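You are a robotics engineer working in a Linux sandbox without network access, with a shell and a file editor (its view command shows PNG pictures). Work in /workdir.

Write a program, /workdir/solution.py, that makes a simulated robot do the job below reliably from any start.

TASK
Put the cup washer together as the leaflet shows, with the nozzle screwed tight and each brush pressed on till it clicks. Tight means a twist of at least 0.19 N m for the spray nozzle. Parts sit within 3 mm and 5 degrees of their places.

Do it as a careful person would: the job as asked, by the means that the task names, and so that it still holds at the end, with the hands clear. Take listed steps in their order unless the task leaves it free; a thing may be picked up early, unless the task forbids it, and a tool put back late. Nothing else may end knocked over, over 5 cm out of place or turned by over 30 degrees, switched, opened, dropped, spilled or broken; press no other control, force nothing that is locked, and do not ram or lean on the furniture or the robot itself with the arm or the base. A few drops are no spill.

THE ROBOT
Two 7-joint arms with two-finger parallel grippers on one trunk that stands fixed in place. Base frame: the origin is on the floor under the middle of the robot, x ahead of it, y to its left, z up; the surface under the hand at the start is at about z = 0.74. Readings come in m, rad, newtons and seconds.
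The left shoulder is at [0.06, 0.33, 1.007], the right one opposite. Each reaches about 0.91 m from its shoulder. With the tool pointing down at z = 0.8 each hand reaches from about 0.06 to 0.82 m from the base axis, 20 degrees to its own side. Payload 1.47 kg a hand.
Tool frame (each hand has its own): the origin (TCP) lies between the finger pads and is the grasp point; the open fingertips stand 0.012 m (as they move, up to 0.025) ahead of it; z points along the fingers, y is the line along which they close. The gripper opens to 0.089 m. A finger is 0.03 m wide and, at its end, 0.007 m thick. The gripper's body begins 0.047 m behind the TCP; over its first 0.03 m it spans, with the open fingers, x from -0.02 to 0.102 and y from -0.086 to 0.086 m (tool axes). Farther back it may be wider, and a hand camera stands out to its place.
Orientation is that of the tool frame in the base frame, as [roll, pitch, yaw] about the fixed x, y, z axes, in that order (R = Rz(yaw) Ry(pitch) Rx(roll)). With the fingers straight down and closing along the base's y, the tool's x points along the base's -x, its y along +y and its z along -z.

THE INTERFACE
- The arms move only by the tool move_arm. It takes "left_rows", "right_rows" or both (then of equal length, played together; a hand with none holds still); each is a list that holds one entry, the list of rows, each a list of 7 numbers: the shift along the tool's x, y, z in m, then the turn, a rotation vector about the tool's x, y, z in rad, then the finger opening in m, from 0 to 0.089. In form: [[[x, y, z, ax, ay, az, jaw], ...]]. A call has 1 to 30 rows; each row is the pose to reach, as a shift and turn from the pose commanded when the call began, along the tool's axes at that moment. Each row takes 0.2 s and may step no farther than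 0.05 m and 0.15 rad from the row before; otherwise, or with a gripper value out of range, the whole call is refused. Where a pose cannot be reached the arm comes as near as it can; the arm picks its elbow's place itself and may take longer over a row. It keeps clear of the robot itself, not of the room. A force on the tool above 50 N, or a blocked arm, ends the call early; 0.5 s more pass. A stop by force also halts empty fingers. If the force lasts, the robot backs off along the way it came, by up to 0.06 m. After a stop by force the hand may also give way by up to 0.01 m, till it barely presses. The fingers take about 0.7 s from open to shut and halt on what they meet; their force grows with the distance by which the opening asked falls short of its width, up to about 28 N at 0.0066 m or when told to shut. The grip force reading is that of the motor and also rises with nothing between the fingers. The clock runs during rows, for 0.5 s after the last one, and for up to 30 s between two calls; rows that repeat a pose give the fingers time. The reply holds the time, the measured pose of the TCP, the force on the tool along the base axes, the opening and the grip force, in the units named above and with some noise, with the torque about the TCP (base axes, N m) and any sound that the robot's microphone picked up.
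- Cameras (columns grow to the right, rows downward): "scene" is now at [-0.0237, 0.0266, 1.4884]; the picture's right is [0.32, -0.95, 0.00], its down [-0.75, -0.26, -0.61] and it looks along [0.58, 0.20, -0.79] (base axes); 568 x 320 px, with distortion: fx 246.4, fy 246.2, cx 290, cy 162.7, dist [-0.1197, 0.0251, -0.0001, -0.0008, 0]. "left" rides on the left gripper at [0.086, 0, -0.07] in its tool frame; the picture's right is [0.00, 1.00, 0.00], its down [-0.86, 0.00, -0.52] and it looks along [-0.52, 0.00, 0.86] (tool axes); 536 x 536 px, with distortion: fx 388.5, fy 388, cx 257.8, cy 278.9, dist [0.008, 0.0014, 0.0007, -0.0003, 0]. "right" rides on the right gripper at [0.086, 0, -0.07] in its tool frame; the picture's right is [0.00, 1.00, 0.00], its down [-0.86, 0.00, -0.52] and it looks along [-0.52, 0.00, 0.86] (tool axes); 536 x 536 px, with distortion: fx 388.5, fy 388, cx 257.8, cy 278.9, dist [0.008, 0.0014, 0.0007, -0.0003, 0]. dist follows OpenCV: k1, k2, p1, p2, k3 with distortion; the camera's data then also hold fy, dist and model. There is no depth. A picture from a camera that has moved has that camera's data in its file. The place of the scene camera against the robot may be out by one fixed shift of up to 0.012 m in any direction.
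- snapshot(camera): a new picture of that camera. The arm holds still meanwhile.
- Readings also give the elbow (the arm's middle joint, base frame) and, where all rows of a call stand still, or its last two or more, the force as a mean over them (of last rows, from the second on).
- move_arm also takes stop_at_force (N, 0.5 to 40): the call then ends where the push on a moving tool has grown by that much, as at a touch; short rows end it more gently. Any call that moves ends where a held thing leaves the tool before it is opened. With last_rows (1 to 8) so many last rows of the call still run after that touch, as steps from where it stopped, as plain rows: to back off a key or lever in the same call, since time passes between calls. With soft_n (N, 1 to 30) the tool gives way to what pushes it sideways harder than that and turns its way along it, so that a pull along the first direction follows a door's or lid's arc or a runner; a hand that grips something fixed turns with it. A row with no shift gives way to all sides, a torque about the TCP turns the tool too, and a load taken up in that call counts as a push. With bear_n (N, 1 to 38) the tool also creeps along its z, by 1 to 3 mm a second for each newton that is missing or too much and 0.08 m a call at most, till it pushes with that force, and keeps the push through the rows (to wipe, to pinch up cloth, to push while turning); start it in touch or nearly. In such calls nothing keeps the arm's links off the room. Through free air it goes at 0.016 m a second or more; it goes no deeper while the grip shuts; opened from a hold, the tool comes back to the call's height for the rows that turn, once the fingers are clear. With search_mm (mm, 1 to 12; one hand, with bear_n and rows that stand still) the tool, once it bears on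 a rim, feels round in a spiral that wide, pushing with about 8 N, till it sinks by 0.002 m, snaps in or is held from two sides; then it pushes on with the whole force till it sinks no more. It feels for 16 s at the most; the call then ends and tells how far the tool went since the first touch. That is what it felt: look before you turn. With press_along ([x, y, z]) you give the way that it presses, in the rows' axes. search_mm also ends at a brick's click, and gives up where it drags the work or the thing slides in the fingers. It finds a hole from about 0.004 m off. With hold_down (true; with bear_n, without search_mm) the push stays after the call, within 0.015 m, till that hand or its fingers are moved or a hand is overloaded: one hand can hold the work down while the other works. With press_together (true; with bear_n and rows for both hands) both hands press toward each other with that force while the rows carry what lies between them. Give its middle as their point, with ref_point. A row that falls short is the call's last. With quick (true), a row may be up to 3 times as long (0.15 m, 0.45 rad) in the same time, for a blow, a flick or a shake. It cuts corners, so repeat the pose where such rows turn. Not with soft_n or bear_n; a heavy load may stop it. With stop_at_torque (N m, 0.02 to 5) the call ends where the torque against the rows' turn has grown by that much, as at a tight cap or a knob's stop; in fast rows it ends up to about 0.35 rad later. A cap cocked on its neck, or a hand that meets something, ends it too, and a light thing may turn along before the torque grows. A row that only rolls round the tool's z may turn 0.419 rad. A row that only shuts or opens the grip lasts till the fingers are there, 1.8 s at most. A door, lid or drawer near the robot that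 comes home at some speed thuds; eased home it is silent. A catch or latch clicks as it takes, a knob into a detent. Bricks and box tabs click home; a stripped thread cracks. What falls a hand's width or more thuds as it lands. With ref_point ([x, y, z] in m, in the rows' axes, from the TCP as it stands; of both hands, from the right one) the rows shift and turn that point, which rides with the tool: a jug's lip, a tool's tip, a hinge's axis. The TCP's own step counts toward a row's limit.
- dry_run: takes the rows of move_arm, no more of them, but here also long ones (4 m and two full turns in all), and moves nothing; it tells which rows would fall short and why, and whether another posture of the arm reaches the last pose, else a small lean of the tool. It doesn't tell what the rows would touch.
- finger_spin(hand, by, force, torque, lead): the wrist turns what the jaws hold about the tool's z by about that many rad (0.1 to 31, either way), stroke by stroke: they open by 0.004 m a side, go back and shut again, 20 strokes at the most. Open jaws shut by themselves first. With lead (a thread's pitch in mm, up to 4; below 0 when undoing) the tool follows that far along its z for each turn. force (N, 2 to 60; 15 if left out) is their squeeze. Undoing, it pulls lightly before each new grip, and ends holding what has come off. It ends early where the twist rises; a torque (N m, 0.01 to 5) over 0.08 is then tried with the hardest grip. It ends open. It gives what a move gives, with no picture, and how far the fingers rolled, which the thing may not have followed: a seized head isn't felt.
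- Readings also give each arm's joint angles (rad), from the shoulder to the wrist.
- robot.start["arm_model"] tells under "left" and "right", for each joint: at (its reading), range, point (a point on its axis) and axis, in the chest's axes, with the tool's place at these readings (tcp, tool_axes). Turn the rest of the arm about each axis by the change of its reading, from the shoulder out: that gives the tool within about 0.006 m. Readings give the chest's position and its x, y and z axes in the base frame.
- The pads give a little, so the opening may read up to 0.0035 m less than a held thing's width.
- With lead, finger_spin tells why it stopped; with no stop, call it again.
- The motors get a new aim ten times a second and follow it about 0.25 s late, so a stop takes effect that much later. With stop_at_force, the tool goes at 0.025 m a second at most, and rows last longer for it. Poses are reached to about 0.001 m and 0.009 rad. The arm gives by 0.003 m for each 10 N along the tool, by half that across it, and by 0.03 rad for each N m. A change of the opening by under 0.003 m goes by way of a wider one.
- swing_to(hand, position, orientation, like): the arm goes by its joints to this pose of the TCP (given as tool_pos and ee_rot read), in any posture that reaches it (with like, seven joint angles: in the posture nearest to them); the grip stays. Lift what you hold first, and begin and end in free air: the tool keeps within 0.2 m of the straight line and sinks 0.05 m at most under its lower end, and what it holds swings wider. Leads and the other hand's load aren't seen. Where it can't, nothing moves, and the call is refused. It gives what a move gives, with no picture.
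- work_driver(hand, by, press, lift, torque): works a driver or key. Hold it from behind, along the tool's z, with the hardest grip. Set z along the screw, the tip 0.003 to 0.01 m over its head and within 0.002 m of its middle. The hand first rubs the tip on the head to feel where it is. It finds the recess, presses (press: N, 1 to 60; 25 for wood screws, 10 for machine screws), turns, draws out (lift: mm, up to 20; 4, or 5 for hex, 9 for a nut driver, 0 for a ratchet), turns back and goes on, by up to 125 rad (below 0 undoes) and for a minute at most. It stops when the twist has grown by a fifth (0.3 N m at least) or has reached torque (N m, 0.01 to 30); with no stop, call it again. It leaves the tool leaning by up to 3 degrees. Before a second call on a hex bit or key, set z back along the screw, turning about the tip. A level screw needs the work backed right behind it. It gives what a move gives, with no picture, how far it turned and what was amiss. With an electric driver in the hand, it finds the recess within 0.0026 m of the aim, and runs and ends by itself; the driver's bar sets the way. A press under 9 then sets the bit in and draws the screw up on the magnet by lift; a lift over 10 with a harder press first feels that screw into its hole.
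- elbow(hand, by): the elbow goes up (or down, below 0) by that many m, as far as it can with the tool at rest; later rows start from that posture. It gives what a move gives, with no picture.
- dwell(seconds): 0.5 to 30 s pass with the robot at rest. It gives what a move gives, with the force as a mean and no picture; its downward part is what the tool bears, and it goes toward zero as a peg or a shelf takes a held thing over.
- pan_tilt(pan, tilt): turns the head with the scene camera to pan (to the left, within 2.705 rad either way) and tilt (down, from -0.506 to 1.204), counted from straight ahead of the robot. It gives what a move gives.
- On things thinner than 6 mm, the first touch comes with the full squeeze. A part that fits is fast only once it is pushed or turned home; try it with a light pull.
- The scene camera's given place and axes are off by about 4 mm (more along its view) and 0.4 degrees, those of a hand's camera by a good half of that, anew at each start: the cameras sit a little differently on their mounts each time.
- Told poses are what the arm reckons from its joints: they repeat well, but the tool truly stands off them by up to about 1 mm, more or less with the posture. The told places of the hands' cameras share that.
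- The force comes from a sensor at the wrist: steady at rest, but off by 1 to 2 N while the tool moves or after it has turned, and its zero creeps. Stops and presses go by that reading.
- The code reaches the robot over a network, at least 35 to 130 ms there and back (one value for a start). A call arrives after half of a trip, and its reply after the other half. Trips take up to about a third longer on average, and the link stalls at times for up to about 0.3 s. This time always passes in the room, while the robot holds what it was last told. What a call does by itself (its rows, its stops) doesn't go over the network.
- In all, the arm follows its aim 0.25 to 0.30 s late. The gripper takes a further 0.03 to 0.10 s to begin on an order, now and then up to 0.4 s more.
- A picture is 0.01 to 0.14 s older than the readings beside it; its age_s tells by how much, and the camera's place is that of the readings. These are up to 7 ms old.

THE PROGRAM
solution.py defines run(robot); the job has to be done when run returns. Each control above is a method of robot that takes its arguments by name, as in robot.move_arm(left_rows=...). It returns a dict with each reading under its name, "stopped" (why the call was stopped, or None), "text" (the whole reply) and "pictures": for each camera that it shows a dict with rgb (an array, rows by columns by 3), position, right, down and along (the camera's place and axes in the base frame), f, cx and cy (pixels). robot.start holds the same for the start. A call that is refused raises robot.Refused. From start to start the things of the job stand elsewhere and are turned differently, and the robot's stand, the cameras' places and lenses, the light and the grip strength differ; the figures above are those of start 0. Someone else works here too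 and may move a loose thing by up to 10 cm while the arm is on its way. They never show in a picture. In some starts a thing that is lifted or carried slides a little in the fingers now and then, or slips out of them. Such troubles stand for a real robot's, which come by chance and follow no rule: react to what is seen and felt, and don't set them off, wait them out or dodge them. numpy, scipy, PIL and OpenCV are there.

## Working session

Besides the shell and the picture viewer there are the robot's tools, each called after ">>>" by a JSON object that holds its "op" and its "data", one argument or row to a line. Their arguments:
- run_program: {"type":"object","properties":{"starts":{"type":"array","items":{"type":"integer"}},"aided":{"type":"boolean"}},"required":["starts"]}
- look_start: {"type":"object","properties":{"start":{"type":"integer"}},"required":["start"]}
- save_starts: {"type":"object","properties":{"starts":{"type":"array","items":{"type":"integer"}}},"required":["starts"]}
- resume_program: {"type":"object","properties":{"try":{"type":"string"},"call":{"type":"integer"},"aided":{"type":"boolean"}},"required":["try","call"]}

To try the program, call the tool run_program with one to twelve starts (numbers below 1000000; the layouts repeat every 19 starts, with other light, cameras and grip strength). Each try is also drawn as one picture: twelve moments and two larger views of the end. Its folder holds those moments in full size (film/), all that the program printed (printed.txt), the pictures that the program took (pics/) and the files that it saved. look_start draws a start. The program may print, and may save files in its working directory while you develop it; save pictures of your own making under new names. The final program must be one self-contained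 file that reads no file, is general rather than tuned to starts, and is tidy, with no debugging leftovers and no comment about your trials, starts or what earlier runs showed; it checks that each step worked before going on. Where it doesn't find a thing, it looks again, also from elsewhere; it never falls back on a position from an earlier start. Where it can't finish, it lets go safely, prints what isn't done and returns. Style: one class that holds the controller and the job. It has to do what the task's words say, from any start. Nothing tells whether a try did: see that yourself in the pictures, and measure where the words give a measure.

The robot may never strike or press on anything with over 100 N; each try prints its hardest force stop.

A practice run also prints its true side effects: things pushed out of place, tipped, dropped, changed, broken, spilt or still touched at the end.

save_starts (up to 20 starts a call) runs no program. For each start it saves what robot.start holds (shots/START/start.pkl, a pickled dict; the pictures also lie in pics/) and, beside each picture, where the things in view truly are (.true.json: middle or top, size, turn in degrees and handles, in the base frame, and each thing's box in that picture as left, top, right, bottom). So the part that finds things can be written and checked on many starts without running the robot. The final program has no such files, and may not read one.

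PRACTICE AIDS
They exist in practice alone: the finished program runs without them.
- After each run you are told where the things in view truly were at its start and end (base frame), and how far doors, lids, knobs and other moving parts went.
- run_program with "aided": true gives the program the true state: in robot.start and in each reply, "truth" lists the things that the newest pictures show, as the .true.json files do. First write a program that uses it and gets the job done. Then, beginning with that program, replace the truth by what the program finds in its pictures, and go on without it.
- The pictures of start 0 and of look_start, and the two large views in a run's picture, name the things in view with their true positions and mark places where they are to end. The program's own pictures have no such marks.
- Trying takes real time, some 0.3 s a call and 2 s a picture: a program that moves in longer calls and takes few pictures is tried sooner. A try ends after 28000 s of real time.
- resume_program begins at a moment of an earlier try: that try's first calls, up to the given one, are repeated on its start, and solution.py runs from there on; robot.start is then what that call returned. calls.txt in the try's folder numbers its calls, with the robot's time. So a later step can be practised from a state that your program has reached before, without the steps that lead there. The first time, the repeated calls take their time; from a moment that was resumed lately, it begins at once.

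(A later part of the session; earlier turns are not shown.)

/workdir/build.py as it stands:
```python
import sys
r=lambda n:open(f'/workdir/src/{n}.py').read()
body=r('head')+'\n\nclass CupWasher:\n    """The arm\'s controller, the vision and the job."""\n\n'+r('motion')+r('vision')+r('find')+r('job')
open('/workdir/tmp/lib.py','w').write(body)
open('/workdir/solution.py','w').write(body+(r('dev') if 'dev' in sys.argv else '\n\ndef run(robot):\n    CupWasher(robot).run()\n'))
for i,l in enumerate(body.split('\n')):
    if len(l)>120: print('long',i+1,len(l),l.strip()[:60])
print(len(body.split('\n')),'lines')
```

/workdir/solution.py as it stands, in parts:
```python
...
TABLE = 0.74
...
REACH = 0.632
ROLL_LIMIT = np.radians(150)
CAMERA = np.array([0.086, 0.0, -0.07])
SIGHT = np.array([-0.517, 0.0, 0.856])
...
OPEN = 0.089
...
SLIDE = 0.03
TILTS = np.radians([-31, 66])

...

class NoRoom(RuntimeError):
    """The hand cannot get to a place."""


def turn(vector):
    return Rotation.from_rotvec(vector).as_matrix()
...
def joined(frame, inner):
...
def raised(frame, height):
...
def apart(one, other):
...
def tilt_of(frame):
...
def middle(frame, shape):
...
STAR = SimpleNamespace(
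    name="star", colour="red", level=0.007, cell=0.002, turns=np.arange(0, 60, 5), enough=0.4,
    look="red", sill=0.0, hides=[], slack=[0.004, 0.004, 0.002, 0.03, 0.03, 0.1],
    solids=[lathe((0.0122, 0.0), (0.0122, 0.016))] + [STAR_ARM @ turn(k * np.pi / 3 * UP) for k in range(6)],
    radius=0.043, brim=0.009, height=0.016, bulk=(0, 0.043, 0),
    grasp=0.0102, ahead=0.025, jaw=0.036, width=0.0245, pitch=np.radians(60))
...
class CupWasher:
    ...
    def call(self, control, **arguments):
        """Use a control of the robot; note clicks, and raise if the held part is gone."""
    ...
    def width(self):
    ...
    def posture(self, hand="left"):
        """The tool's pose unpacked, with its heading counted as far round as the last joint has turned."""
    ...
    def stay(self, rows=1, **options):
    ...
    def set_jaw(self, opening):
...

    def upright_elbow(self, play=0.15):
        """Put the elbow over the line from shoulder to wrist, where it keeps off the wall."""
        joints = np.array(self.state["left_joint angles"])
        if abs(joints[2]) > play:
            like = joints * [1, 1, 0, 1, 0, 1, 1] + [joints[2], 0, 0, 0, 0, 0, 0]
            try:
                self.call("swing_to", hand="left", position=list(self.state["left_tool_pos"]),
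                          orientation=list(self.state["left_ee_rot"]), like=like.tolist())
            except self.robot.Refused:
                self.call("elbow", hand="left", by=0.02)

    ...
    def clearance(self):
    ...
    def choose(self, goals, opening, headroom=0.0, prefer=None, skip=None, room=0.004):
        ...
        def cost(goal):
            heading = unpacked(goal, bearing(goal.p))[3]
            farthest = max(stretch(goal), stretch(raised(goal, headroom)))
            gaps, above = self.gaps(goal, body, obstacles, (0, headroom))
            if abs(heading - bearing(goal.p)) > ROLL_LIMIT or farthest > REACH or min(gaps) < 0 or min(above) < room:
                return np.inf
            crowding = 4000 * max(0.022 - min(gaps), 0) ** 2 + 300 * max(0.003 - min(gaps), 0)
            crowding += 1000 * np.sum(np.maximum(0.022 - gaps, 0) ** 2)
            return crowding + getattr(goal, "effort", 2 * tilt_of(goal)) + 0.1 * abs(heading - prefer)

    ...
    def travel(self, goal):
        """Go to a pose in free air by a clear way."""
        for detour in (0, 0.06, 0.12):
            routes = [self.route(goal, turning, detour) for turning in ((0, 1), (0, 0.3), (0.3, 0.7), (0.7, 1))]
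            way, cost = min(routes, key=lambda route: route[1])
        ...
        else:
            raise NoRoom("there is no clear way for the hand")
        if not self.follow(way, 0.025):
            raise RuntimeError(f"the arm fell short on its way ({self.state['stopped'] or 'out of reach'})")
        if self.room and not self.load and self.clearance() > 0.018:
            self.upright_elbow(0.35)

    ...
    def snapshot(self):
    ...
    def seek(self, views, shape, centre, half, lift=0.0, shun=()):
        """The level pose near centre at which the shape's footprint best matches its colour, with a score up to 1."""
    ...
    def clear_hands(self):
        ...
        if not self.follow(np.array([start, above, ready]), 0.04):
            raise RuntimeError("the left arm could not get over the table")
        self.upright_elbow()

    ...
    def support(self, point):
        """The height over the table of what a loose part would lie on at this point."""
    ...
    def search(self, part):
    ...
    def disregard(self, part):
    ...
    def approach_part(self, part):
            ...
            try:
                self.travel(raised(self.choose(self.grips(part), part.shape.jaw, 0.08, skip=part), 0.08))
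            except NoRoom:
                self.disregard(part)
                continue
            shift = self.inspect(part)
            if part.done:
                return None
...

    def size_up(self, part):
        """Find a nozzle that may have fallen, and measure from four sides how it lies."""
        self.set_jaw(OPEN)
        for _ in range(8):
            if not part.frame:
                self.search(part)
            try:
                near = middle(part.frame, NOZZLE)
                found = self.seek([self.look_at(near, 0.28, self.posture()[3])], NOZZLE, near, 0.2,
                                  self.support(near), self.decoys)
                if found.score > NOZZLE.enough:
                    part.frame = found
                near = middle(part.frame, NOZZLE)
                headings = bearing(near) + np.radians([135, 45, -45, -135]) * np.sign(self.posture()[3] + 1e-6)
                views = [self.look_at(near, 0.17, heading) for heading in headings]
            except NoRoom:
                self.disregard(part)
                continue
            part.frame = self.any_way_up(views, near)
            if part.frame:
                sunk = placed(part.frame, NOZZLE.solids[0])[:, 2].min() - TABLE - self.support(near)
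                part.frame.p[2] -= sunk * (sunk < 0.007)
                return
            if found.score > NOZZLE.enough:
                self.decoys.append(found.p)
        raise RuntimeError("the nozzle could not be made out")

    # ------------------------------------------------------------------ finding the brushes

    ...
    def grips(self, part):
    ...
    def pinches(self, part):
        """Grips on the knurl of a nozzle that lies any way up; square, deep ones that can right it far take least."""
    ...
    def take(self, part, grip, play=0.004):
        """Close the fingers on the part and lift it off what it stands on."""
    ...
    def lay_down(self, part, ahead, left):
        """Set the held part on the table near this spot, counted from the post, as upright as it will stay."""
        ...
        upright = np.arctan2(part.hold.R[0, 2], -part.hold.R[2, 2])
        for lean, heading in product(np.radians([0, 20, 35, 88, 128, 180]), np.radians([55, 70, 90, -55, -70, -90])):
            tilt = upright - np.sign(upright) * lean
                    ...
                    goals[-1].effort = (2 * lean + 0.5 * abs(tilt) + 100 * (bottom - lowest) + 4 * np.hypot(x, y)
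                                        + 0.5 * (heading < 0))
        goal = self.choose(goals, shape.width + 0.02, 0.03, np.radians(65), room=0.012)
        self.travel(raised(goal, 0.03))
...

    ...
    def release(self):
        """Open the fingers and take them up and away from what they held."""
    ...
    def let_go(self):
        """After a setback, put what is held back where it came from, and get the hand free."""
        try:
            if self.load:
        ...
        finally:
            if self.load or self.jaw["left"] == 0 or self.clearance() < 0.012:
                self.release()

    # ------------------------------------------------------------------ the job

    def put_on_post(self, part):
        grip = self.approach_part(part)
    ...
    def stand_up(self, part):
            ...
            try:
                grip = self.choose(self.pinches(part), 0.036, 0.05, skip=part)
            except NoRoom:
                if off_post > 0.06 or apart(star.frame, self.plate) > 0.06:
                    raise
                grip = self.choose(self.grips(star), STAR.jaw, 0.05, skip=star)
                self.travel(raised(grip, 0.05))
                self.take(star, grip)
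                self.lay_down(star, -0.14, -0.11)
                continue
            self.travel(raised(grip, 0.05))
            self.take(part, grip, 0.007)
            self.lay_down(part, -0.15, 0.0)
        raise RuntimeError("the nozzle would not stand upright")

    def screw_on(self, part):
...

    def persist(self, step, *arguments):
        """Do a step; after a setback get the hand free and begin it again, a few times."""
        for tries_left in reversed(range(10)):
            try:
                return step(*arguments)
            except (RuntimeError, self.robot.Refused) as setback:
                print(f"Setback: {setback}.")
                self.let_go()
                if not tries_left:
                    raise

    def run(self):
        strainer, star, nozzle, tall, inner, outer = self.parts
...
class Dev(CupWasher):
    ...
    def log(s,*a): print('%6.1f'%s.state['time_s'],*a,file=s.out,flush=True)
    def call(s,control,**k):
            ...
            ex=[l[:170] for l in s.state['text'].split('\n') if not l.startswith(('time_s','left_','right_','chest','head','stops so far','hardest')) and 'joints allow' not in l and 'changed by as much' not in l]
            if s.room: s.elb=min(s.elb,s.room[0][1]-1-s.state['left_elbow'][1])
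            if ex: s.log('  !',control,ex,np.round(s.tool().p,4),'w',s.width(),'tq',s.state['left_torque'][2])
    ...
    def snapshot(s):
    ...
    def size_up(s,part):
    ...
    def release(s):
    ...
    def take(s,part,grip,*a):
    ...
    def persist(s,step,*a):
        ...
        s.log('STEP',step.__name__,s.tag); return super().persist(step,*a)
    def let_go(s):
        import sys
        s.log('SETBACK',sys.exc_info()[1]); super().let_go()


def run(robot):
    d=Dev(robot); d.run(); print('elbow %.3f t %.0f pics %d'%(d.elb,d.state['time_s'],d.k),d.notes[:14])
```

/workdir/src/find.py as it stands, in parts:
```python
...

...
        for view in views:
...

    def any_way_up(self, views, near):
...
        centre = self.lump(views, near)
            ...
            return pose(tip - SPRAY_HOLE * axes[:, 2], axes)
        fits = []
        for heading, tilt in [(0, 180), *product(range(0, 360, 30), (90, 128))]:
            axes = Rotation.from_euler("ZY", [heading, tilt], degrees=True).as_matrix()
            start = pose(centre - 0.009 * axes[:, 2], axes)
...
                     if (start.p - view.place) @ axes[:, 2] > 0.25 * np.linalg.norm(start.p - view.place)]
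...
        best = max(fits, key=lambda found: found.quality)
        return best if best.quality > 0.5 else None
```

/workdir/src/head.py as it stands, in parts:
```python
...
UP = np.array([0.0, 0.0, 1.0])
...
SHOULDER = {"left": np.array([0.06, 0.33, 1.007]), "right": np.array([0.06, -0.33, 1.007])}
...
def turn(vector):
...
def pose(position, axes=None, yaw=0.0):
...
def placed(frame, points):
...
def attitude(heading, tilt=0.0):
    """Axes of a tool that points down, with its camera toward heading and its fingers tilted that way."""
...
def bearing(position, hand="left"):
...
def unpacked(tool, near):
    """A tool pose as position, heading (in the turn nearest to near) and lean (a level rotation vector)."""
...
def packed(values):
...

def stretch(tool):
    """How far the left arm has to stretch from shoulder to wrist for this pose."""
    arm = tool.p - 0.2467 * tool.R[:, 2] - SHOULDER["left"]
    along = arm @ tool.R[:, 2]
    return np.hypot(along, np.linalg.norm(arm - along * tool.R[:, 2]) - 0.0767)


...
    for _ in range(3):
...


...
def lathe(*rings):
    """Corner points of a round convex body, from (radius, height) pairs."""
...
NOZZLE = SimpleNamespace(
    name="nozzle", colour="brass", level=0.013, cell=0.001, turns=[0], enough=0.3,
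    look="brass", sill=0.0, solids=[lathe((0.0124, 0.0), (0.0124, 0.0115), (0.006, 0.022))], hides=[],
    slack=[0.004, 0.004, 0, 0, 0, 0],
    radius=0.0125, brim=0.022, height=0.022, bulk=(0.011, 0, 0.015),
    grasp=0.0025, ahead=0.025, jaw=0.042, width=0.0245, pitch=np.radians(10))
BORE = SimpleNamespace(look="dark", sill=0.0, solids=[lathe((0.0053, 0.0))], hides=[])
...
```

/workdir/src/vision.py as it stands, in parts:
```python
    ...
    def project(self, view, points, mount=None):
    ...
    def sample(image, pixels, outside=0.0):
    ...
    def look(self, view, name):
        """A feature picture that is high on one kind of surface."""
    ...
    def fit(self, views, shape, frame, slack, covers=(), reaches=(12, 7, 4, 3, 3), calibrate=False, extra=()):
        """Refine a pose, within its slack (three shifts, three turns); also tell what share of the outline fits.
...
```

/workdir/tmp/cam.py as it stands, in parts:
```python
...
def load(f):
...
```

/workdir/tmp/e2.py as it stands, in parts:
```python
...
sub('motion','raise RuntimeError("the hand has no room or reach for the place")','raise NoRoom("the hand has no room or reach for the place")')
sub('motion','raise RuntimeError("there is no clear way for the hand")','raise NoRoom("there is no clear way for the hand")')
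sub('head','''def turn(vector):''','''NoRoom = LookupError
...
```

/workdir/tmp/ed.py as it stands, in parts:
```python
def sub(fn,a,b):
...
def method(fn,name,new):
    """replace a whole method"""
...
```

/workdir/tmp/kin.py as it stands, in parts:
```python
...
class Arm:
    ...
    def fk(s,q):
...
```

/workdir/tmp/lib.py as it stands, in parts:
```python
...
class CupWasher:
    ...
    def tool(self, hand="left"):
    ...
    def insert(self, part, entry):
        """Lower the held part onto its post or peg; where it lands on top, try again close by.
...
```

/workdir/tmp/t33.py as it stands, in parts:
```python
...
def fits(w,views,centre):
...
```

```bash
cd /workdir && cat tmp/ed.py && python - <<'E'
import sys; sys.path.insert(0,'tmp')
from ed import *
s=open('src/vision.py').read()+open('src/find.py').read()
a=s.index("        fits = []\n        for heading, tilt in [(0, 180)")
old=s[a:s.index("return best if best.quality > 0.5 else None")+len("return best if best.quality > 0.5 else None")]
sub('find',old,'''        fits = []
        for heading, tilt in [(0, 180), *product(range(0, 360, 30), (90, 128))]:
            axes = Rotation.from_euler("ZY", [heading, tilt], degrees=True).as_matrix()
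            start = pose(centre - 0.009 * axes[:, 2], axes)
            bores = [(view, BORE) for view in views
                     if (start.p - view.place) @ axes[:, 2] > 0.25 * np.linalg.norm(start.p - view.place)]
            fits.append(self.fit(views, NOZZLE, start, [0.004] * 3 + [0.1] * 3, reaches=(10, 6, 4, 3), extra=bores))
            fits[-1].quality += 0.4 * self.grooved(views, fits[-1])
        best = max(fits, key=lambda found: found.quality)
        return best if best.quality > 0.5 else None''')
sub('find','''    def any_way_up(self, views, near):
        """Fit a fallen nozzle, by its spray hole if that shows and else by its bore; None if neither fits."""''',
'''    def grooved(self, views, frame):
        """How clearly the grooves of the knurl run along the axis of a nozzle in this pose, from -1 to 1."""
        knurl = lathe(*[(0.0124, z) for z in (0.003, 0.006, 0.009)])
        normals, axis, changes = (knurl * [1, 1, 0] / 0.0124) @ frame.R.T, frame.R[:, 2], np.zeros(2)
        for view in views:
            facing = normals @ (view.place - frame.p) > 0.5 * np.linalg.norm(view.place - frame.p)
            points = placed(frame, knurl[facing])
            for i, step in enumerate((0.0005 * axis, 0.0005 * np.cross(axis, normals[facing]))):
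                shades = self.sample(self.look(view, "dark"), self.project(view, [points - step, points + step]))
                changes[i] += np.minimum(np.abs(shades[1] - shades[0]), 0.2).sum()
        return (changes[1] - changes[0]) / (changes.sum() + 0.5)

    def any_way_up(self, views, near):
        """Fit a fallen nozzle, by its spray hole if that shows and else by its outline and bore; None if none fits."""''')
sub('head','''def stretch(tool):
    """How far the left arm has to stretch from shoulder to wrist for this pose."""
    arm = tool.p - 0.2467 * tool.R[:, 2] - SHOULDER["left"]
    along = arm @ tool.R[:, 2]
    return np.hypot(along, np.linalg.norm(arm - along * tool.R[:, 2]) - 0.0767)
''','''def stretch(tool):
    """How far the left arm has to stretch from shoulder to wrist for this pose."""
    arm = tool.p - 0.2467 * tool.R[:, 2] - SHOULDER["left"]
    along = arm @ tool.R[:, 2]
    return np.hypot(along, np.linalg.norm(arm - along * tool.R[:, 2]) - 0.0767)


def wrist(tool):
    """The left wrist's angles for this pose with the elbow up: the forearm's twist, the bend, and the tool's roll."""
    root = tool.p - 0.2467 * tool.R[:, 2]
    plane, outward = turn(bearing(root) * UP), attitude(bearing(root))[:, 0]
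    for _ in range(3):
        arm = root - 0.0767 * outward - SHOULDER["left"]
        span = np.linalg.norm(arm)
        dip = np.arccos(min(1.0, (span ** 2 + 0.0347) / (0.7024 * span))) - np.arcsin(arm[2] / span) + 0.2226
        forearm = plane @ turn([0, dip, 0])
        ahead, left, up = tool.R[:, 2] @ forearm
        outward = (forearm[:, 0] - ahead * tool.R[:, 2]) / max(np.hypot(left, up), 1e-6)
        plane = turn(np.arctan2(arm[1], arm[0]) * UP)
    return np.arctan2(left, -up), np.arccos(ahead), np.arctan2(outward @ tool.R[:, 1], outward @ tool.R[:, 0])
''')
E
python build.py dev; cd tmp; cat > t34.py <<'E'
from vt import *
from kin import Arm
import time
st=pickle.load(open(glob.glob('/workdir/shots/*/start.pkl')[0],'rb'))
A=Arm(st,'left'); rng=np.random.default_rng(0)
A.rng[2]=[0,0]
def ik(tool):
    q=np.array([0,0.4,0,2.05,0,0.68,0]); v=unpacked(tool,bearing(tool.p)); v0=np.r_[0.58,0.33,0.8,0,0,0,0]
    for s in np.linspace(0,1,15):
        t=packed(v0+(v-v0)*s)
        for it in range(8):
            x,Q,P,Ax=A.fk(q); e=np.r_[t.p-x,0.3*Rotation.from_matrix(t.R@Q.T).as_rotvec()]
            J=np.r_[np.cross(Ax,x-P).T,0.3*Ax.T]; J[:,2]=0
            q=q+J.T@np.linalg.solve(J@J.T+1e-5*np.eye(6),e)
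    return q,np.linalg.norm(e)
for i in range(16):
    t=pose([rng.uniform(0.35,0.7),rng.uniform(0,0.4),rng.uniform(0.77,0.85)],attitude(rng.uniform(-2.6,2.6),rng.uniform(-0.5,1)))
    q,e=ik(t); print(np.round(t.p,2),'%.4f'%e,q[4:],np.array(wrist(t)))
t0=time.time(); [wrist(t) for _ in range(1000)]; print(time.time()-t0)
E
python t34.py
```

```text
def sub(fn,a,b):
    fn='/workdir/src/'+fn+'.py'
    s=open(fn).read(); assert s.count(a)==1,(fn,a,s.count(a)); open(fn,'w').write(s.replace(a,b))
def method(fn,name,new):
    """replace a whole method"""
    import re
    fn='/workdir/src/'+fn+'.py'; s=open(fn).read()
    m=re.search(r'^(    @staticmethod\n)?    def '+name+r'\(.*?(?=^    def |^    @|^    # ---|\Z)',s,re.S|re.M); assert m,name
    open(fn,'w').write(s[:m.start()]+new+('\n' if m.end()<len(s) and new else '')+s[m.end():])
1242 lines
[0.57 0.11 0.77] 0.0000 [ 0.51  1.5  -2.5 ] [-0.51  1.49 -2.5 ]
[0.67 0.24 0.83] 0.0000 [-2.13  0.36  2.41] [2.16 0.4  2.47]
[0.64 0.   0.84] 0.0010 [ 0.51  1.71 -2.1 ] [-0.52  1.74 -2.08]
[0.41 0.35 0.81] 0.0000 [ 0.25  0.52 -1.34] [-0.25  0.52 -1.32]
[0.36 0.05 0.82] 0.0000 [-0.61  0.79  2.15] [0.61 0.79 2.14]
[0.48 0.4  0.85] 0.0000 [-0.89  0.47  1.66] [0.87 0.47 1.62]
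[0.59 0.16 0.78] 0.0000 [-0.42  0.77  1.87] [0.42 0.76 1.86]
[0.46 0.19 0.84] 0.0000 [-0.03  0.75  2.61] [0.03 0.75 2.61]
[0.55 0.13 0.82] 0.0000 [ 0.07  0.64 -0.51] [-0.07  0.64 -0.51]
[0.66 0.09 0.82] 0.0000 [ 0.66  1.56 -2.16] [-0.66  1.56 -2.16]
[0.63 0.1  0.84] 0.0000 [ 0.    0.97 -1.91] [-0.    0.97 -1.91]
[0.4  0.18 0.83] 0.0000 [-0.36  1.04 -0.59] [ 0.36  1.04 -0.6 ]
[0.49 0.08 0.78] 0.0000 [0.07 0.67 0.88] [-0.07  0.67  0.88]
[0.59 0.08 0.85] 0.0000 [-0.08  1.48 -0.21] [ 0.08  1.48 -0.21]
[0.57 0.37 0.81] 0.0000 [-0.21  0.98  2.49] [0.21 0.98 2.48]
[0.5  0.25 0.85] 0.0000 [-0.12  0.97  2.64] [0.13 0.97 2.64]
0.17731094360351562
```

```bash
cd /workdir && python - <<'E'
import sys; sys.path.insert(0,'tmp')
from ed import *
sub('head','return np.arctan2(left, -up), np.arccos(ahead)','return np.arctan2(-left, -up), np.arccos(ahead)')
sub('head','''class NoRoom(RuntimeError):
    """The hand cannot get to a place."""


''','')
sub('head','TILTS = np.radians([-31, 66])','TILTS = np.radians([-31, 51])')
method('motion','upright_elbow','''    def usual_posture(self):
        """Bring the elbow over the line from shoulder to wrist, where it keeps off the wall, with the tool at rest."""
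        joints = self.state["left_joint angles"]
        try:
            self.call("swing_to", hand="left", position=list(self.state["left_tool_pos"]),
                      orientation=list(self.state["left_ee_rot"]),
                      like=[joints[0] + joints[2], joints[1], 0.0, joints[3], *map(float, wrist(self.tool()))])
        except self.robot.Refused:
            self.call("elbow", hand="left", by=0.02)

    def upright_elbow(self, toward_wall=0.15, away=0.15):
        if not -away < self.state["left_joint angles"][2] < toward_wall:
            self.usual_posture()
''')
method('motion','choose','''    def best(self, goals, opening, headroom=0.0, prefer=None, skip=None, room=0.004):
        """Of these tool poses, one in reach that leaves the hand room and takes little effort; None if there is none.

        The pose itself may graze things; raised by headroom, it has to keep the distance room from them.
        Poses near the wrist's flip are left out, and the heading prefer is favoured.
        """
        body, obstacles = self.body(opening), self.obstacles(skip)
        prefer = self.posture()[3] if prefer is None else prefer

        def cost(goal):
            heading = unpacked(goal, bearing(goal.p))[3]
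            if abs(heading - bearing(goal.p)) > ROLL_LIMIT or max(stretch(goal), stretch(raised(goal, headroom))) > REACH:
                return np.inf
            gaps, above = self.gaps(goal, body, obstacles, (0, headroom))
            twist, bend, roll = np.abs(wrist(goal))
            if min(gaps) < 0 or min(above) < room or twist > 1.2 or bend < 0.2 or roll > 2.85:
                return np.inf
            crowding = 4000 * max(0.022 - min(gaps), 0) ** 2 + 300 * max(0.003 - min(gaps), 0)
            crowding += 1000 * np.sum(np.maximum(0.022 - gaps, 0) ** 2)
            effort = getattr(goal, "effort", 2 * tilt_of(goal)) + max(twist - 0.6, 0)
            return crowding + effort + 0.1 * abs(heading - prefer)

        costs = [cost(goal) for goal in goals]
        return goals[int(np.argmin(costs))] if min(costs, default=np.inf) < np.inf else None

    def choose(self, *arguments, **options):
        """The best pose, where the work cannot go on without one."""
        goal = self.best(*arguments, **options)
        if not goal:
            raise RuntimeError("the hand has no room or reach for the place")
        return goal
''')
sub('motion','raise NoRoom("there is no clear way','raise RuntimeError("there is no clear way')
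sub('motion','''        if self.room and not self.load and self.clearance() > 0.018:
            self.upright_elbow(0.35)''','''        if self.room and self.clearance() > 0.018:
            self.upright_elbow(0.25, np.inf if self.load else 0.35)''')
method('motion','look_at','''    @staticmethod
    def viewpoints(point, distance, heading):
        """Tool poses for a picture of a point; those from this far, with the camera toward heading, take least."""
        outward, goals = np.cross(attitude(bearing(point))[:, 0], UP), []
        for swing, farther in product(np.radians(np.arange(-180, 180, 20)), (0, 0.05, 0.11)):
            for lean, tilt in np.radians([(0, 0), (10, 0), (20, 0), (30, 0), (0, -20)]):
                axes = turn(lean * outward) @ attitude(heading + swing, tilt)
                goals.append(pose(point - axes @ (CAMERA + (distance + farther) * SIGHT), axes))
                goals[-1].effort = 2 * (lean - tilt) + 0.4 * abs(swing) + 8 * farther
        return goals

    def look_at(self, point, distance, heading):
        self.travel(self.choose(self.viewpoints(point, distance, heading), self.width(), prefer=heading, room=0.015))
        return self.snapshot()
''')
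sub('job','''            raise RuntimeError("the left arm could not get over the table")
        self.upright_elbow()''','''            raise RuntimeError("the left arm could not get over the table")
        self.usual_posture()''')
sub('job','''            try:
                self.travel(raised(self.choose(self.grips(part), part.shape.jaw, 0.08, skip=part), 0.08))
            except NoRoom:
                self.disregard(part)
                continue
''','''            grip = self.best(self.grips(part), part.shape.jaw, 0.08, skip=part)
            if not grip:
                self.disregard(part)
                continue
            self.travel(raised(grip, 0.08))
''')
method('job','size_up','''    def size_up(self, part):
        """Find a nozzle that may have fallen, and measure from four sides how it lies."""
        self.set_jaw(OPEN)
        for _ in range(8):
            if not part.frame:
                self.search(part)
            near = middle(part.frame, NOZZLE)
            view = self.look_at(near, 0.28, self.posture()[3]) if self.in_sight(near) else None
            found = view and self.seek([view], NOZZLE, near, 0.2, self.support(near), self.decoys)
            if not found or found.score < NOZZLE.enough:
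                found = part.frame
            part.frame, near = found, middle(found, NOZZLE)
            if not self.in_sight(near):
                self.disregard(part)
                continue
            headings = bearing(near) + np.radians([135, 45, -45, -135]) * np.sign(self.posture()[3] + 1e-6)
            part.frame = self.any_way_up([self.look_at(near, 0.17, heading) for heading in headings], near)
            if part.frame:
                sunk = placed(part.frame, NOZZLE.solids[0])[:, 2].min() - TABLE - self.support(near)
                part.frame.p[2] -= sunk * (sunk < 0.007)
                return
            if hasattr(found, "score"):
                self.decoys.append(found.p)
        raise RuntimeError("the nozzle could not be made out")

    def in_sight(self, point):
        return self.best(self.viewpoints(point, 0.17, 0.0), OPEN, room=0.018) is not None
''')
sub('job','''            try:
                grip = self.choose(self.pinches(part), 0.036, 0.05, skip=part)
            except NoRoom:
                if off_post > 0.06 or apart(star.frame, self.plate) > 0.06:
                    raise
                grip = self.choose(self.grips(star), STAR.jaw, 0.05, skip=star)
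                self.travel(raised(grip, 0.05))
                self.take(star, grip)
                self.lay_down(star, -0.14, -0.11)
                continue
            self.travel(raised(grip, 0.05))
            self.take(part, grip, 0.007)
            self.lay_down(part, -0.15, 0.0)
''','''            grip = self.best(self.pinches(part), 0.036, 0.05, skip=part)
            if grip:
                self.travel(raised(grip, 0.05))
                self.take(part, grip, 0.007)
                self.lay_down(part, -0.15, 0.0)
            elif off_post < 0.06 and star.done:
                grip = self.choose(self.grips(star), STAR.jaw, 0.05, skip=star)
                self.travel(raised(grip, 0.05))
                self.take(star, grip)
                self.lay_down(star, -0.14, -0.11)
            else:
                raise RuntimeError("the nozzle lies where the fingers cannot take it")
''')
sub('job','''        for lean, heading in product(np.radians([0, 20, 35, 88, 128, 180]), np.radians([55, 70, 90, -55, -70, -90])):''',
'''        for lean, heading in product(np.radians([0, 15, 28, 40, 88, 128, 180]), np.radians(range(-140, 141, 20))):''')
sub('job','''                                        + 0.5 * (heading < 0))
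        goal = self.choose(goals, shape.width + 0.02, 0.03, np.radians(65), room=0.012)''',
'''                                        + 2 * max(-tool.R[1, 2], 0))
        goal = self.choose(goals, shape.width + 0.02, 0.03, room=0.012)''')
sub('job','''        """After a setback, put what is held back where it came from, and get the hand free."""
        try:''','''        """After a setback, put what is held back where it came from, and get the hand and the arm free."""
        cramped = "blocked" in (self.state.get("stopped") or "") or abs(self.state["left_joint angles"][4]) > 2
        try:''')
sub('job','''self.clearance() < 0.012:
                self.release()
''','''self.clearance() < 0.012:
                self.release()
        if cramped:
            self.travel(pose(SHOULDER["left"] + [0.42, -0.2, 0.11], attitude(0)))
            self.usual_posture()
''')
method('job','persist','''    def persist(self, step, *arguments):
        """Do a step; after a setback get the hand free and begin it again, a few times."""
        for attempt in range(10):
            try:
                if attempt:
                    self.let_go()
                return step(*arguments)
            except (RuntimeError, self.robot.Refused) as setback:
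                print(f"Setback: {setback}.")
        self.let_go()
        raise RuntimeError("too many setbacks")
''')
sub('dev','''    def let_go(s):
        import sys
        s.log('SETBACK',sys.exc_info()[1]); super().let_go()''','''    def let_go(s):
        s.log('SETBACK'); super().let_go()''')
sub('dev',"            if s.room: s.elb=","            s.j5=max(getattr(s,'j5',0),abs(s.state['left_joint angles'][4])*bool(s.room))\n            if s.room: s.elb=")
sub('dev',"print('elbow %.3f t %.0f pics %d'%(d.elb,d.state['time_s'],d.k),d.notes[:14])","print('elbow %.3f J5 %.2f t %.0f pics %d'%(d.elb,d.j5,d.state['time_s'],d.k),'star pecks',d.notes.count('peck star'),[n for n in d.notes if 'peck star' not in n][:14])")
E
python build.py dev; grep -n NoRoom solution.py
```

```text
long 345 122 if abs(heading - bearing(goal.p)) > ROLL_LIMIT or max(stretc
1259 lines
```

```bash
cd /workdir && python - <<'E'
import sys; sys.path.insert(0,'tmp')
from ed import *
sub('motion','''            if abs(heading - bearing(goal.p)) > ROLL_LIMIT or max(stretch(goal), stretch(raised(goal, headroom))) > REACH:
''','''            farthest = max(stretch(goal), stretch(raised(goal, headroom)))
            if abs(heading - bearing(goal.p)) > ROLL_LIMIT or farthest > REACH:
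''')
E
cat > tmp/exp4.py <<'E'


class Exp(Dev):
    dropped=False
    def line_up(s,part,entry):
        if part.shape is NOZZLE and not s.dropped:
            s.dropped=True
            rng=np.random.default_rng(int(abs(s.plate.p[0])*1e7)%100000)
            spots={'table':(-0.11,-0.06),'deck':(-0.01,-0.115),'basin':(-0.03,-0.012),'basin2':(0.01,-0.03),'left':(-0.08,0.07),'right':(-0.1,-0.18),'rim':(-0.052,0.0),'far':(0.0,-0.25),'left2':(0.0,0.075)}
            name=list(spots)[rng.integers(len(spots))]; x,y=spots[name]; goals=[]
            for tilt,hd in product(np.radians([25,35,45]),np.radians(range(-140,141,20))):
                tool=pose([0,0,0],attitude(hd,tilt)); tool.p=s.plate.p+[x,y,0.088]-joined(tool,part.hold).p
                tool.effort=rng.uniform(0,1)-2*tilt; goals.append(tool)
            tool=s.best(goals,0.04,room=0.01)
            if tool:
                s.travel(tool)
                print('DROP',name,'%.0f'%np.degrees(tilt_of(tool))); s.log('DROP',name)
                s.robot.move_arm(left_rows=[[[0,0,0,0,0,0,0.04]]*4])
                s.robot.move_arm(left_rows=[[[0,0,0,0,0,0,0.0]]])
                s.stay()
        return super().line_up(part,entry)
    def press_on(s,part): pass


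_run=run
def run(robot):
    global Dev
    Dev=Exp; _run(robot)
E
python build.py dev && cat tmp/exp4.py >> solution.py
```

```text
1260 lines
```

>>> {"op": "run_program", "data": {
  "starts": [10,13,14,16,17,18,5,1],
  "aided": true
}}

```text
start 10: the program ran to its end; ended at 448 s after 192 calls; force stops 0; side effects: none; picture: runs/020_start10/film.png
truly, at the start (base frame, m): round strainer middle [0.474, 0.403, 0.748], turned -56.0 degrees; rinser star middle [0.443, 0.203, 0.748], turned -36.0 degrees; spray nozzle middle [0.689, 0.011, 0.751], turned 34.0 degrees; short brush middle [0.41, 0.011, 0.818], turned 90.0 degrees; tall brush middle [0.586, 0.011, 0.836], turned 90.0 degrees; short brush middle [0.498, 0.011, 0.818], turned 90.0 degrees; brush rest middle [0.498, 0.011, 0.755], turned -90.0 degrees; red line plug middle [0.65, -0.233, 0.748], turned -18.0 degrees; blue line plug middle [0.704, -0.233, 0.748], turned -18.0 degrees
truly, at the end (base frame, m): round strainer middle [0.626, 0.303, 0.768], turned -56.0 degrees; rinser star middle [0.625, 0.303, 0.784], turned -33.0 degrees; spray nozzle middle [0.625, 0.303, 0.803], turned 74.0 degrees; short brush middle [0.41, 0.011, 0.818], turned 90.0 degrees; tall brush middle [0.586, 0.011, 0.836], turned 90.0 degrees; short brush middle [0.498, 0.011, 0.818], turned 90.0 degrees; brush rest middle [0.498, 0.011, 0.755], turned -90.0 degrees; cup washer leaflet middle [0.875, 0.221, 0.873], turned -95.0 degrees
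DROP basin 45
Setback: the nozzle slipped out of the fingers.
Setback: the arm fell short on its way (stopped in row 8 (left hand): the arm was blocked (forearm on something outside); the commanded pose is now the measured one).
Setback: the arm fell short on its way (stopped in row 3 (left hand): the arm was blocked (forearm on something outside); the commanded pose is now the measured one).
The cup washer is put together.
elbow 0.133 J5 0.61 t 448 pics 40 star pecks 0 ['T86', '193 the left forearm leant on something, up to 30 N', '193 stopped in row 8 (left hand): the arm was blocked (forearm on somethin', '194 the left forearm leant on something, up to 52 N', '194 stopped in row 3 (left hand): the arm was blocked (forearm on somethin', '199 the left forearm leant on something, up to 40 N', 'T0']

start 13: the program ran to its end; ended at 546 s after 256 calls; force stops 0; side effects: none; picture: runs/020_start13/film.png
truly, at the start (base frame, m): round strainer middle [0.456, 0.526, 0.748], turned 45.0 degrees; rinser star middle [0.467, 0.299, 0.748], turned -57.0 degrees; spray nozzle middle [0.543, 0.203, 0.751], turned -99.0 degrees; short brush middle [0.41, 0.078, 0.818], turned 79.0 degrees; tall brush middle [0.583, 0.045, 0.836], turned 79.0 degrees; short brush middle [0.497, 0.061, 0.818], turned 79.0 degrees; brush rest middle [0.497, 0.061, 0.755], turned -101.0 degrees; red line plug middle [0.65, -0.133, 0.748], turned -18.0 degrees
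truly, at the end (base frame, m): round strainer middle [0.625, 0.403, 0.768], turned 45.0 degrees; rinser star middle [0.625, 0.404, 0.784], turned -30.0 degrees; spray nozzle middle [0.625, 0.403, 0.803], turned -50.0 degrees; short brush middle [0.41, 0.078, 0.818], turned 79.0 degrees; tall brush middle [0.583, 0.045, 0.836], turned 79.0 degrees; short brush middle [0.497, 0.061, 0.818], turned 79.0 degrees; cup washer leaflet middle [0.87, 0.263, 0.873], turned -103.0 degrees; brush rest middle [0.497, 0.061, 0.755], turned -101.0 degrees
DROP basin 45
Setback: the nozzle slipped out of the fingers.
The cup washer is put together.
elbow 0.215 J5 0.70 t 546 pics 55 star pecks 0 ['T90', 'T86', 'T88', 'T0']

start 14: the program ran to its end; ended at 430 s after 189 calls; force stops 0; side effects: none; picture: runs/020_start14/film.png
truly, at the start (base frame, m): round strainer middle [0.481, 0.41, 0.748], turned -113.0 degrees; rinser star middle [0.45, 0.209, 0.748], turned 60.0 degrees; spray nozzle middle [0.571, 0.19, 0.751], turned -154.0 degrees; short brush middle [0.55, 0.007, 0.818], turned 76.0 degrees; tall brush middle [0.721, -0.035, 0.836], turned 76.0 degrees; short brush middle [0.635, -0.014, 0.818], turned 76.0 degrees
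truly, at the end (base frame, m): round strainer middle [0.675, 0.354, 0.768], turned -113.0 degrees; rinser star middle [0.675, 0.354, 0.784], turned 30.0 degrees; spray nozzle middle [0.675, 0.353, 0.803], turned -96.0 degrees; short brush middle [0.55, 0.007, 0.818], turned 76.0 degrees; tall brush middle [0.721, -0.035, 0.836], turned 76.0 degrees; short brush middle [0.635, -0.014, 0.818], turned 76.0 degrees
DROP right 45
Setback: the nozzle slipped out of the fingers.
Setback: the nozzle slipped out of the fingers.
The cup washer is put together.
elbow 0.119 J5 0.70 t 430 pics 43 star pecks 0 ['129 the left forearm leant on something, up to 38 N', '130 the left forearm leant on something, up to 41 N', 'T0', 'T0']

start 16: the program ran to its end; ended at 609 s after 209 calls; force stops 0; side effects: none; picture: runs/020_start16/film.png
truly, at the start (base frame, m): round strainer middle [0.531, 0.532, 0.748], turned 2.0 degrees; rinser star middle [0.506, 0.331, 0.748], turned 76.0 degrees; spray nozzle middle [0.451, 0.492, 0.751], turned 88.0 degrees; short brush middle [0.579, 0.056, 0.818], turned 102.0 degrees; tall brush middle [0.751, 0.094, 0.836], turned 102.0 degrees; short brush middle [0.665, 0.075, 0.818], turned 102.0 degrees
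truly, at the end (base frame, m): round strainer middle [0.675, 0.454, 0.768], turned 3.0 degrees; rinser star middle [0.675, 0.454, 0.784], turned 88.0 degrees; spray nozzle middle [0.675, 0.453, 0.803], turned 77.0 degrees; short brush middle [0.579, 0.056, 0.818], turned 102.0 degrees; tall brush middle [0.751, 0.094, 0.836], turned 102.0 degrees; short brush middle [0.665, 0.075, 0.818], turned 102.0 degrees; cup washer leaflet middle [0.877, 0.392, 0.873], turned -96.0 degrees
DROP table 45
Setback: the nozzle slipped out of the fingers.
The cup washer is put together.
elbow 0.264 J5 0.44 t 609 pics 39 star pecks 0 ['T92', 'T0']

start 17: the program ran to its end; ended at 493 s after 230 calls; force stops 0; side effects: none; picture: runs/020_start17/film.png
truly, at the start (base frame, m): round strainer middle [0.45, 0.415, 0.748], turned 16.0 degrees; rinser star middle [0.492, 0.281, 0.748], turned 126.0 degrees; spray nozzle middle [0.401, 0.166, 0.751], turned 48.0 degrees; short brush middle [0.439, 0.043, 0.818], turned 83.0 degrees; tall brush middle [0.614, 0.023, 0.836], turned 83.0 degrees; short brush middle [0.526, 0.033, 0.818], turned 83.0 degrees; brush rest middle [0.526, 0.033, 0.755], turned -97.0 degrees; red line plug middle [0.65, -0.183, 0.748], turned -18.0 degrees; cup washer leaflet middle [0.834, 0.267, 0.873], turned -87.0 degrees; blue line plug middle [0.704, -0.183, 0.748], turned -18.0 degrees
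truly, at the end (base frame, m): round strainer middle [0.625, 0.354, 0.768], turned 16.0 degrees; rinser star middle [0.625, 0.353, 0.784], turned 90.0 degrees; spray nozzle middle [0.625, 0.353, 0.803], turned 138.0 degrees; short brush middle [0.439, 0.043, 0.818], turned 83.0 degrees; tall brush middle [0.614, 0.023, 0.836], turned 83.0 degrees; short brush middle [0.526, 0.033, 0.818], turned 83.0 degrees; cup washer leaflet middle [0.834, 0.267, 0.873], turned -87.0 degrees; brush rest middle [0.526, 0.033, 0.755], turned -97.0 degrees
DROP table 45
Setback: the nozzle slipped out of the fingers.
The cup washer is put together.
elbow 0.173 J5 0.37 t 492 pics 44 star pecks 5 ['T130', 'T87', 'T0']

start 18: the program ran to its end; ended at 377 s after 157 calls; force stops 0; side effects: none; picture: runs/020_start18/film.png
truly, at the start (base frame, m): round strainer middle [0.379, 0.456, 0.748], turned -76.0 degrees; rinser star middle [0.344, 0.285, 0.748], turned 131.0 degrees; spray nozzle middle [0.334, 0.164, 0.751], turned 151.0 degrees; short brush middle [0.375, 0.048, 0.818], turned 64.0 degrees; tall brush middle [0.533, -0.03, 0.836], turned 64.0 degrees; short brush middle [0.454, 0.009, 0.818], turned 64.0 degrees; brush rest middle [0.454, 0.009, 0.755], turned -116.0 degrees; red line plug middle [0.55, -0.183, 0.748], turned -18.0 degrees; blue line plug middle [0.604, -0.183, 0.748], turned -18.0 degrees; yellow line plug middle [0.658, -0.183, 0.748], turned -18.0 degrees; white line plug middle [0.712, -0.183, 0.748], turned -18.0 degrees
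truly, at the end (base frame, m): round strainer middle [0.524, 0.353, 0.768], turned -75.0 degrees; rinser star middle [0.525, 0.354, 0.784], turned 91.0 degrees; spray nozzle middle [0.525, 0.353, 0.803], turned -8.0 degrees; short brush middle [0.375, 0.048, 0.818], turned 64.0 degrees; tall brush middle [0.533, -0.03, 0.836], turned 64.0 degrees; short brush middle [0.454, 0.009, 0.818], turned 64.0 degrees; cup washer leaflet middle [0.766, 0.275, 0.873], turned -79.0 degrees; brush rest middle [0.454, 0.009, 0.755], turned -116.0 degrees
DROP left 35
Setback: the nozzle slipped out of the fingers.
The cup washer is put together.
elbow 0.191 J5 0.37 t 377 pics 36 star pecks 0 ['T0']

start 5: the program ran to its end; ended at 452 s after 201 calls; force stops 0; side effects: pressed on wallx+ with the arm or base; picture: runs/020_start5/film.png
truly, at the start (base frame, m): round strainer middle [0.348, 0.4, 0.748], turned 38.0 degrees; rinser star middle [0.401, 0.263, 0.748], turned -6.0 degrees; spray nozzle middle [0.65, -0.12, 0.751], turned -45.0 degrees; short brush middle [0.471, 0.004, 0.818], turned 94.0 degrees; tall brush middle [0.646, 0.015, 0.836], turned 94.0 degrees; short brush middle [0.559, 0.009, 0.818], turned 94.0 degrees; brush rest middle [0.559, 0.009, 0.755], turned -86.0 degrees; red line plug middle [0.6, -0.233, 0.748], turned -18.0 degrees; cup washer leaflet middle [0.814, 0.191, 0.873], turned -94.0 degrees
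truly, at the end (base frame, m): round strainer middle [0.575, 0.303, 0.768], turned 35.0 degrees; rinser star middle [0.575, 0.304, 0.784], turned -30.0 degrees; spray nozzle middle [0.575, 0.303, 0.803], turned -108.0 degrees; short brush middle [0.471, 0.004, 0.818], turned 94.0 degrees; tall brush middle [0.646, 0.015, 0.836], turned 94.0 degrees; short brush middle [0.559, 0.009, 0.818], turned 94.0 degrees; brush rest middle [0.559, 0.009, 0.755], turned -86.0 degrees; cup washer leaflet middle [0.814, 0.191, 0.873], turned -94.0 degrees
Setback: the strainer slipped out of the fingers.
Setback: the nozzle slipped out of the fingers.
Setback: the hand could not rise.
Setback: the arm fell short on its way (stopped in row 2 (left hand): the arm was blocked (forearm on something outside); the commanded pose is now the measured one).
Setback: the arm fell short on its way (stopped in row 2 (left hand): the arm was blocked (forearm on something outside); the commanded pose is now the measured one).
Setback: the arm fell short on its way (stopped in row 4 (left hand): the arm was blocked (forearm on something outside); the commanded pose is now the measured one).
The cup washer is put together.
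elbow 0.126 J5 0.87 t 452 pics 41 star pecks 0 ['T87', '201 the left forearm leant on something, up to 47 N', '201 stopped in row 6 (left hand): the arm was blocked (forearm on somethin', '202 the left forearm leant on something, up to 66 N', '202 stopped in row 2 (left hand): the arm was blocked (forearm on somethin', '204 the left forearm leant on something, up to 77 N', '204 stopped in row 2 (left hand): the arm was blocked (forearm on somethin', '206 the left forearm leant on something, up to 54 N', '206 stopped in row 2 (left hand): the arm was blocked (forearm on somethin', '208 the left forearm leant on something, up to 64 N', '208 stopped in row 2 (left hand): the arm was blocked (forearm on somethin', '211 the left forearm leant on something, up to 66 N', '211 stopped in row 4 (left hand): the arm was blocked (forearm on somethin', 'T0']

start 1: the program ran to its end; ended at 659 s after 328 calls; force stops 0; side effects: none; picture: runs/020_start1/film.png
truly, at the start (base frame, m): round strainer middle [0.32, 0.387, 0.748], turned -104.0 degrees; rinser star middle [0.362, 0.165, 0.748], turned 48.0 degrees; spray nozzle middle [0.435, 0.387, 0.751], turned 95.0 degrees; short brush middle [0.433, 0.014, 0.818], turned 57.0 degrees; tall brush middle [0.581, -0.082, 0.836], turned 57.0 degrees; short brush middle [0.507, -0.034, 0.818], turned 57.0 degrees; brush rest middle [0.507, -0.034, 0.755], turned -123.0 degrees; red line plug middle [0.55, -0.233, 0.748], turned -18.0 degrees; blue line plug middle [0.604, -0.233, 0.748], turned -18.0 degrees; cup washer leaflet middle [0.801, 0.247, 0.873], turned -90.0 degrees; yellow line plug middle [0.658, -0.233, 0.748], turned -18.0 degrees
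truly, at the end (base frame, m): round strainer middle [0.525, 0.303, 0.768], turned -90.0 degrees; rinser star middle [0.525, 0.303, 0.784], turned 30.0 degrees; spray nozzle middle [0.525, 0.303, 0.803], turned -137.0 degrees; short brush middle [0.433, 0.014, 0.818], turned 57.0 degrees; tall brush middle [0.581, -0.082, 0.836], turned 57.0 degrees; short brush middle [0.507, -0.034, 0.818], turned 57.0 degrees; red line plug middle [0.55, -0.233, 0.748], turned -18.0 degrees; brush rest middle [0.507, -0.034, 0.755], turned -123.0 degrees
Setback: the strainer slipped out of the fingers.
DROP basin 45
Setback: the nozzle slipped out of the fingers.
Setback: the arm fell short on its way (stopped in row 6 (left hand): the arm was blocked; the commanded pose is now the measured one).
Setback: the arm fell short on its way (stopped in row 2 (left hand): the arm was blocked; the commanded pose is now the measured one).
Setback: the arm fell short on its way (stopped in row 12 (left hand): the arm was blocked (forearm on something outside); the commanded pose is now the measured one).
The cup washer is put together.
elbow 0.130 J5 0.71 t 659 pics 59 star pecks 4 ['peck strainer', 'peck strainer', 'peck strainer', 'peck strainer', 'T92', 'T86', 'T90', '350 the left forearm leant on something, up to 29 N', '350 stopped in row 6 (left hand): the arm was blocked; the commanded pose ', '353 the left forearm leant on something, up to 40 N', '353 stopped in row 2 (left hand): the arm was blocked; the commanded pose ', '367 the left forearm leant on something, up to 71 N', '367 stopped in row 12 (left hand): the arm was blocked (forearm on somethi', 'T0']
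```

```bash
cd /workdir; p(){ echo "== $1"; awk -v a=$2 -v b=$3 '$1>=a && $1<=b' runs/020_start$1/log.txt | cut -c1-230; }; p 10 165 200; p 14 115 133; p 5 175 212; p 1 335 372
```

```text
== 10
 169.9 take nozzle [0.5016 0.2903 0.7523] yaw -28.5 tilt 86.0 q 1.08 s -1.00 ('err', array([1.1, 1.6, 1.1]), 102.0, 89)
 169.9    grip hd 18 tilt 0 gap 0.025 effort 1.4
 177.4    took [ 0.0002 -0.0001  0.0006] w 0.025 g 28.1
 177.4    travel [0.483 0.291 0.798] top 0.803 hd 120
 185.4    push [-146.8   -5.4  -47.5] [0.3, 0.2, 0.2]
 185.4    release nozzle [-0.1504  0.0006  0.019 ] T40 tool hd 120 tilt 46 F [0.3, 0.2, 0.2] J [0.773, 0.709, -0.489, 1.847, -0.215, 1.281, 2.517]
 189.7    travel [0.445 0.356 0.929] top 0.929 hd 120
 192.7   ! move_arm ['the left forearm leant on something, up to 30 N', 'stopped in row 8 (left hand): the arm was blocked (forearm on something outside); the commanded pose is now the measured one'] [0.4489 0.348  0.9188] w 0.088
 192.7 SETBACK
 192.7    travel [0.48  0.13  1.117] top 1.117 hd 0
 194.3   ! move_arm ['the left forearm leant on something, up to 52 N', 'stopped in row 3 (left hand): the arm was blocked (forearm on something outside); the commanded pose is now the measured one'] [0.4517 0.331  0.9351] w 0.088
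 194.3 SETBACK
 194.3    travel [0.48  0.13  1.117] top 1.117 hd 0
 198.7   ! move_arm ['the left forearm leant on something, up to 40 N'] [0.4804 0.1306 1.1172] w 0.0885 tq 0.07
== 14
 115.2   pic 21 nozzle_inspect [0.572 0.191 0.796] hd 23 tilt 0 J3 0.09
 115.2      meas [0.3 0.3 0. ] q1.00
 115.2 inspect 0.0004 done=False nozzle [0.5715 0.1907 0.74  ] yaw 0.0 tilt 0.0 q 1.00 s -1.00 ('err', array([0.5, 0.7, 0. ]), -154.0, 0)
 115.2 take nozzle [0.5715 0.1907 0.74  ] yaw 0.0 tilt 0.0 q 1.00 s -1.00 ('err', array([0.5, 0.7, 0. ]), -154.0, 0)
 115.2    grip hd 22 tilt 0 gap 0.022 effort 0.0
 122.3    took [ 0.0003  0.0003 -0.0003] w 0.0241 g 25.2
 122.3    travel [0.584 0.19  0.847] top 0.847 hd -120
 128.6   ! move_arm ['the left forearm leant on something, up to 38 N'] [0.5843 0.1857 0.851 ] w 0.0241 tq -0.08
 130.5   ! swing_to ['the left forearm leant on something, up to 41 N'] [0.5844 0.1862 0.851 ] w 0.0241 tq -0.08
 130.5 DROP right
== 5
 178.9 take nozzle [ 0.6774 -0.1178  0.7524] yaw 168.9 tilt 86.8 q 1.02 s -1.00 ('err', array([-0.8, -0.8,  1. ]), 112.0, 89)
 178.9    grip hd -158 tilt -30 gap 0.030 effort 0.6
 186.2    took [ 0.0001 -0.0004 -0.0004] w 0.0252 g 27.6
 186.2    travel [0.413 0.302 0.801] top 0.960 hd 0
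 197.9    push [-157.2   -0.3  -49. ] [-0.1, 0.4, -0.5]
 197.9    release nozzle [-0.1501 -0.0004  0.0175] T40 tool hd 0 tilt 17 F [-0.1, 0.4, -0.5] J [0.433, 0.016, -0.504, 2.859, -0.695, -0.037, 0.628]
 200.9   ! move_arm ['the left forearm leant on something, up to 47 N', 'stopped in row 6 (left hand): the arm was blocked (forearm on something outside); the commanded pose is now the measured one'] [0.4105 0.297  0.8357] w 0.044
 202.2   ! move_arm ['the left forearm leant on something, up to 66 N', 'stopped in row 2 (left hand): the arm was blocked (forearm on something outside); the commanded pose is now the measured one'] [0.4075 0.2938 0.8369] w 0.044
 203.7   ! move_arm ['the left forearm leant on something, up to 77 N', 'stopped in row 2 (left hand): the arm was blocked (forearm on something outside); the commanded pose is now the measured one'] [0.408  0.2946 0.8384] w 0.044
 203.7 SETBACK
 203.7    travel [0.48  0.13  1.117] top 1.117 hd 0
 205.5   ! move_arm ['the left forearm leant on something, up to 54 N', 'stopped in row 2 (left hand): the arm was blocked (forearm on something outside); the commanded pose is now the measured one'] [0.4074 0.2942 0.8397] w 0.044
 205.5 SETBACK
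 205.5    travel [0.48  0.13  1.117] top 1.117 hd 0
 208.1   ! move_arm ['the left forearm leant on something, up to 64 N', 'stopped in row 2 (left hand): the arm was blocked (forearm on something outside); the commanded pose is now the measured one'] [0.4089 0.2956 0.8425] w 0.044
 208.1 SETBACK
 208.1    travel [0.48  0.13  1.117] top 1.117 hd 0
 211.1   ! move_arm ['the left forearm leant on something, up to 66 N', 'stopped in row 4 (left hand): the arm was blocked (forearm on something outside); the commanded pose is now the measured one'] [0.4177 0.278  0.8744] w 0.044
 211.1 SETBACK
 211.1    travel [0.48  0.13  1.117] top 1.117 hd 0
== 1
 343.2    push [-148.7   -7.2  -49.5] [0.1, 0.2, -0.3]
 343.2    release nozzle [-0.15   -0.0003  0.0169] T40 tool hd 100 tilt 20 F [0.1, 0.2, -0.3] J [0.307, 0.059, -0.028, 2.63, -0.513, 0.682, 2.466]
 347.8    travel [0.366 0.36  0.927] top 0.927 hd 100
 350.5   ! move_arm ['the left forearm leant on something, up to 29 N', 'stopped in row 6 (left hand): the arm was blocked; the commanded pose is now the measured one'] [0.3684 0.3452 0.91  ] w 0.0888 tq 0.0
 350.5 SETBACK
 350.5    travel [0.48  0.13  1.117] top 1.117 hd 0
 352.9   ! move_arm ['the left forearm leant on something, up to 40 N', 'stopped in row 2 (left hand): the arm was blocked; the commanded pose is now the measured one'] [0.3714 0.341  0.9162] w 0.0888 tq 0.0
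 352.9 SETBACK
 352.9    travel [0.48  0.13  1.117] top 1.117 hd 0
 358.1    travel [0.435 0.302 0.927] top 1.117 hd -0
 362.1   pic 41 nozzle_look_at [0.436 0.302 0.926] hd -0 tilt 0 J3 -0.31
 362.1    travel [0.38  0.292 0.827] top 0.926 hd -142
 367.3   ! move_arm ['the left forearm leant on something, up to 71 N', 'stopped in row 12 (left hand): the arm was blocked (forearm on something outside); the commanded pose is now the measured one'] [0.4061 0.2993 0.8712] w 0.08
 367.3 SETBACK
 367.3    travel [0.48  0.13  1.117] top 1.117 hd 0
```

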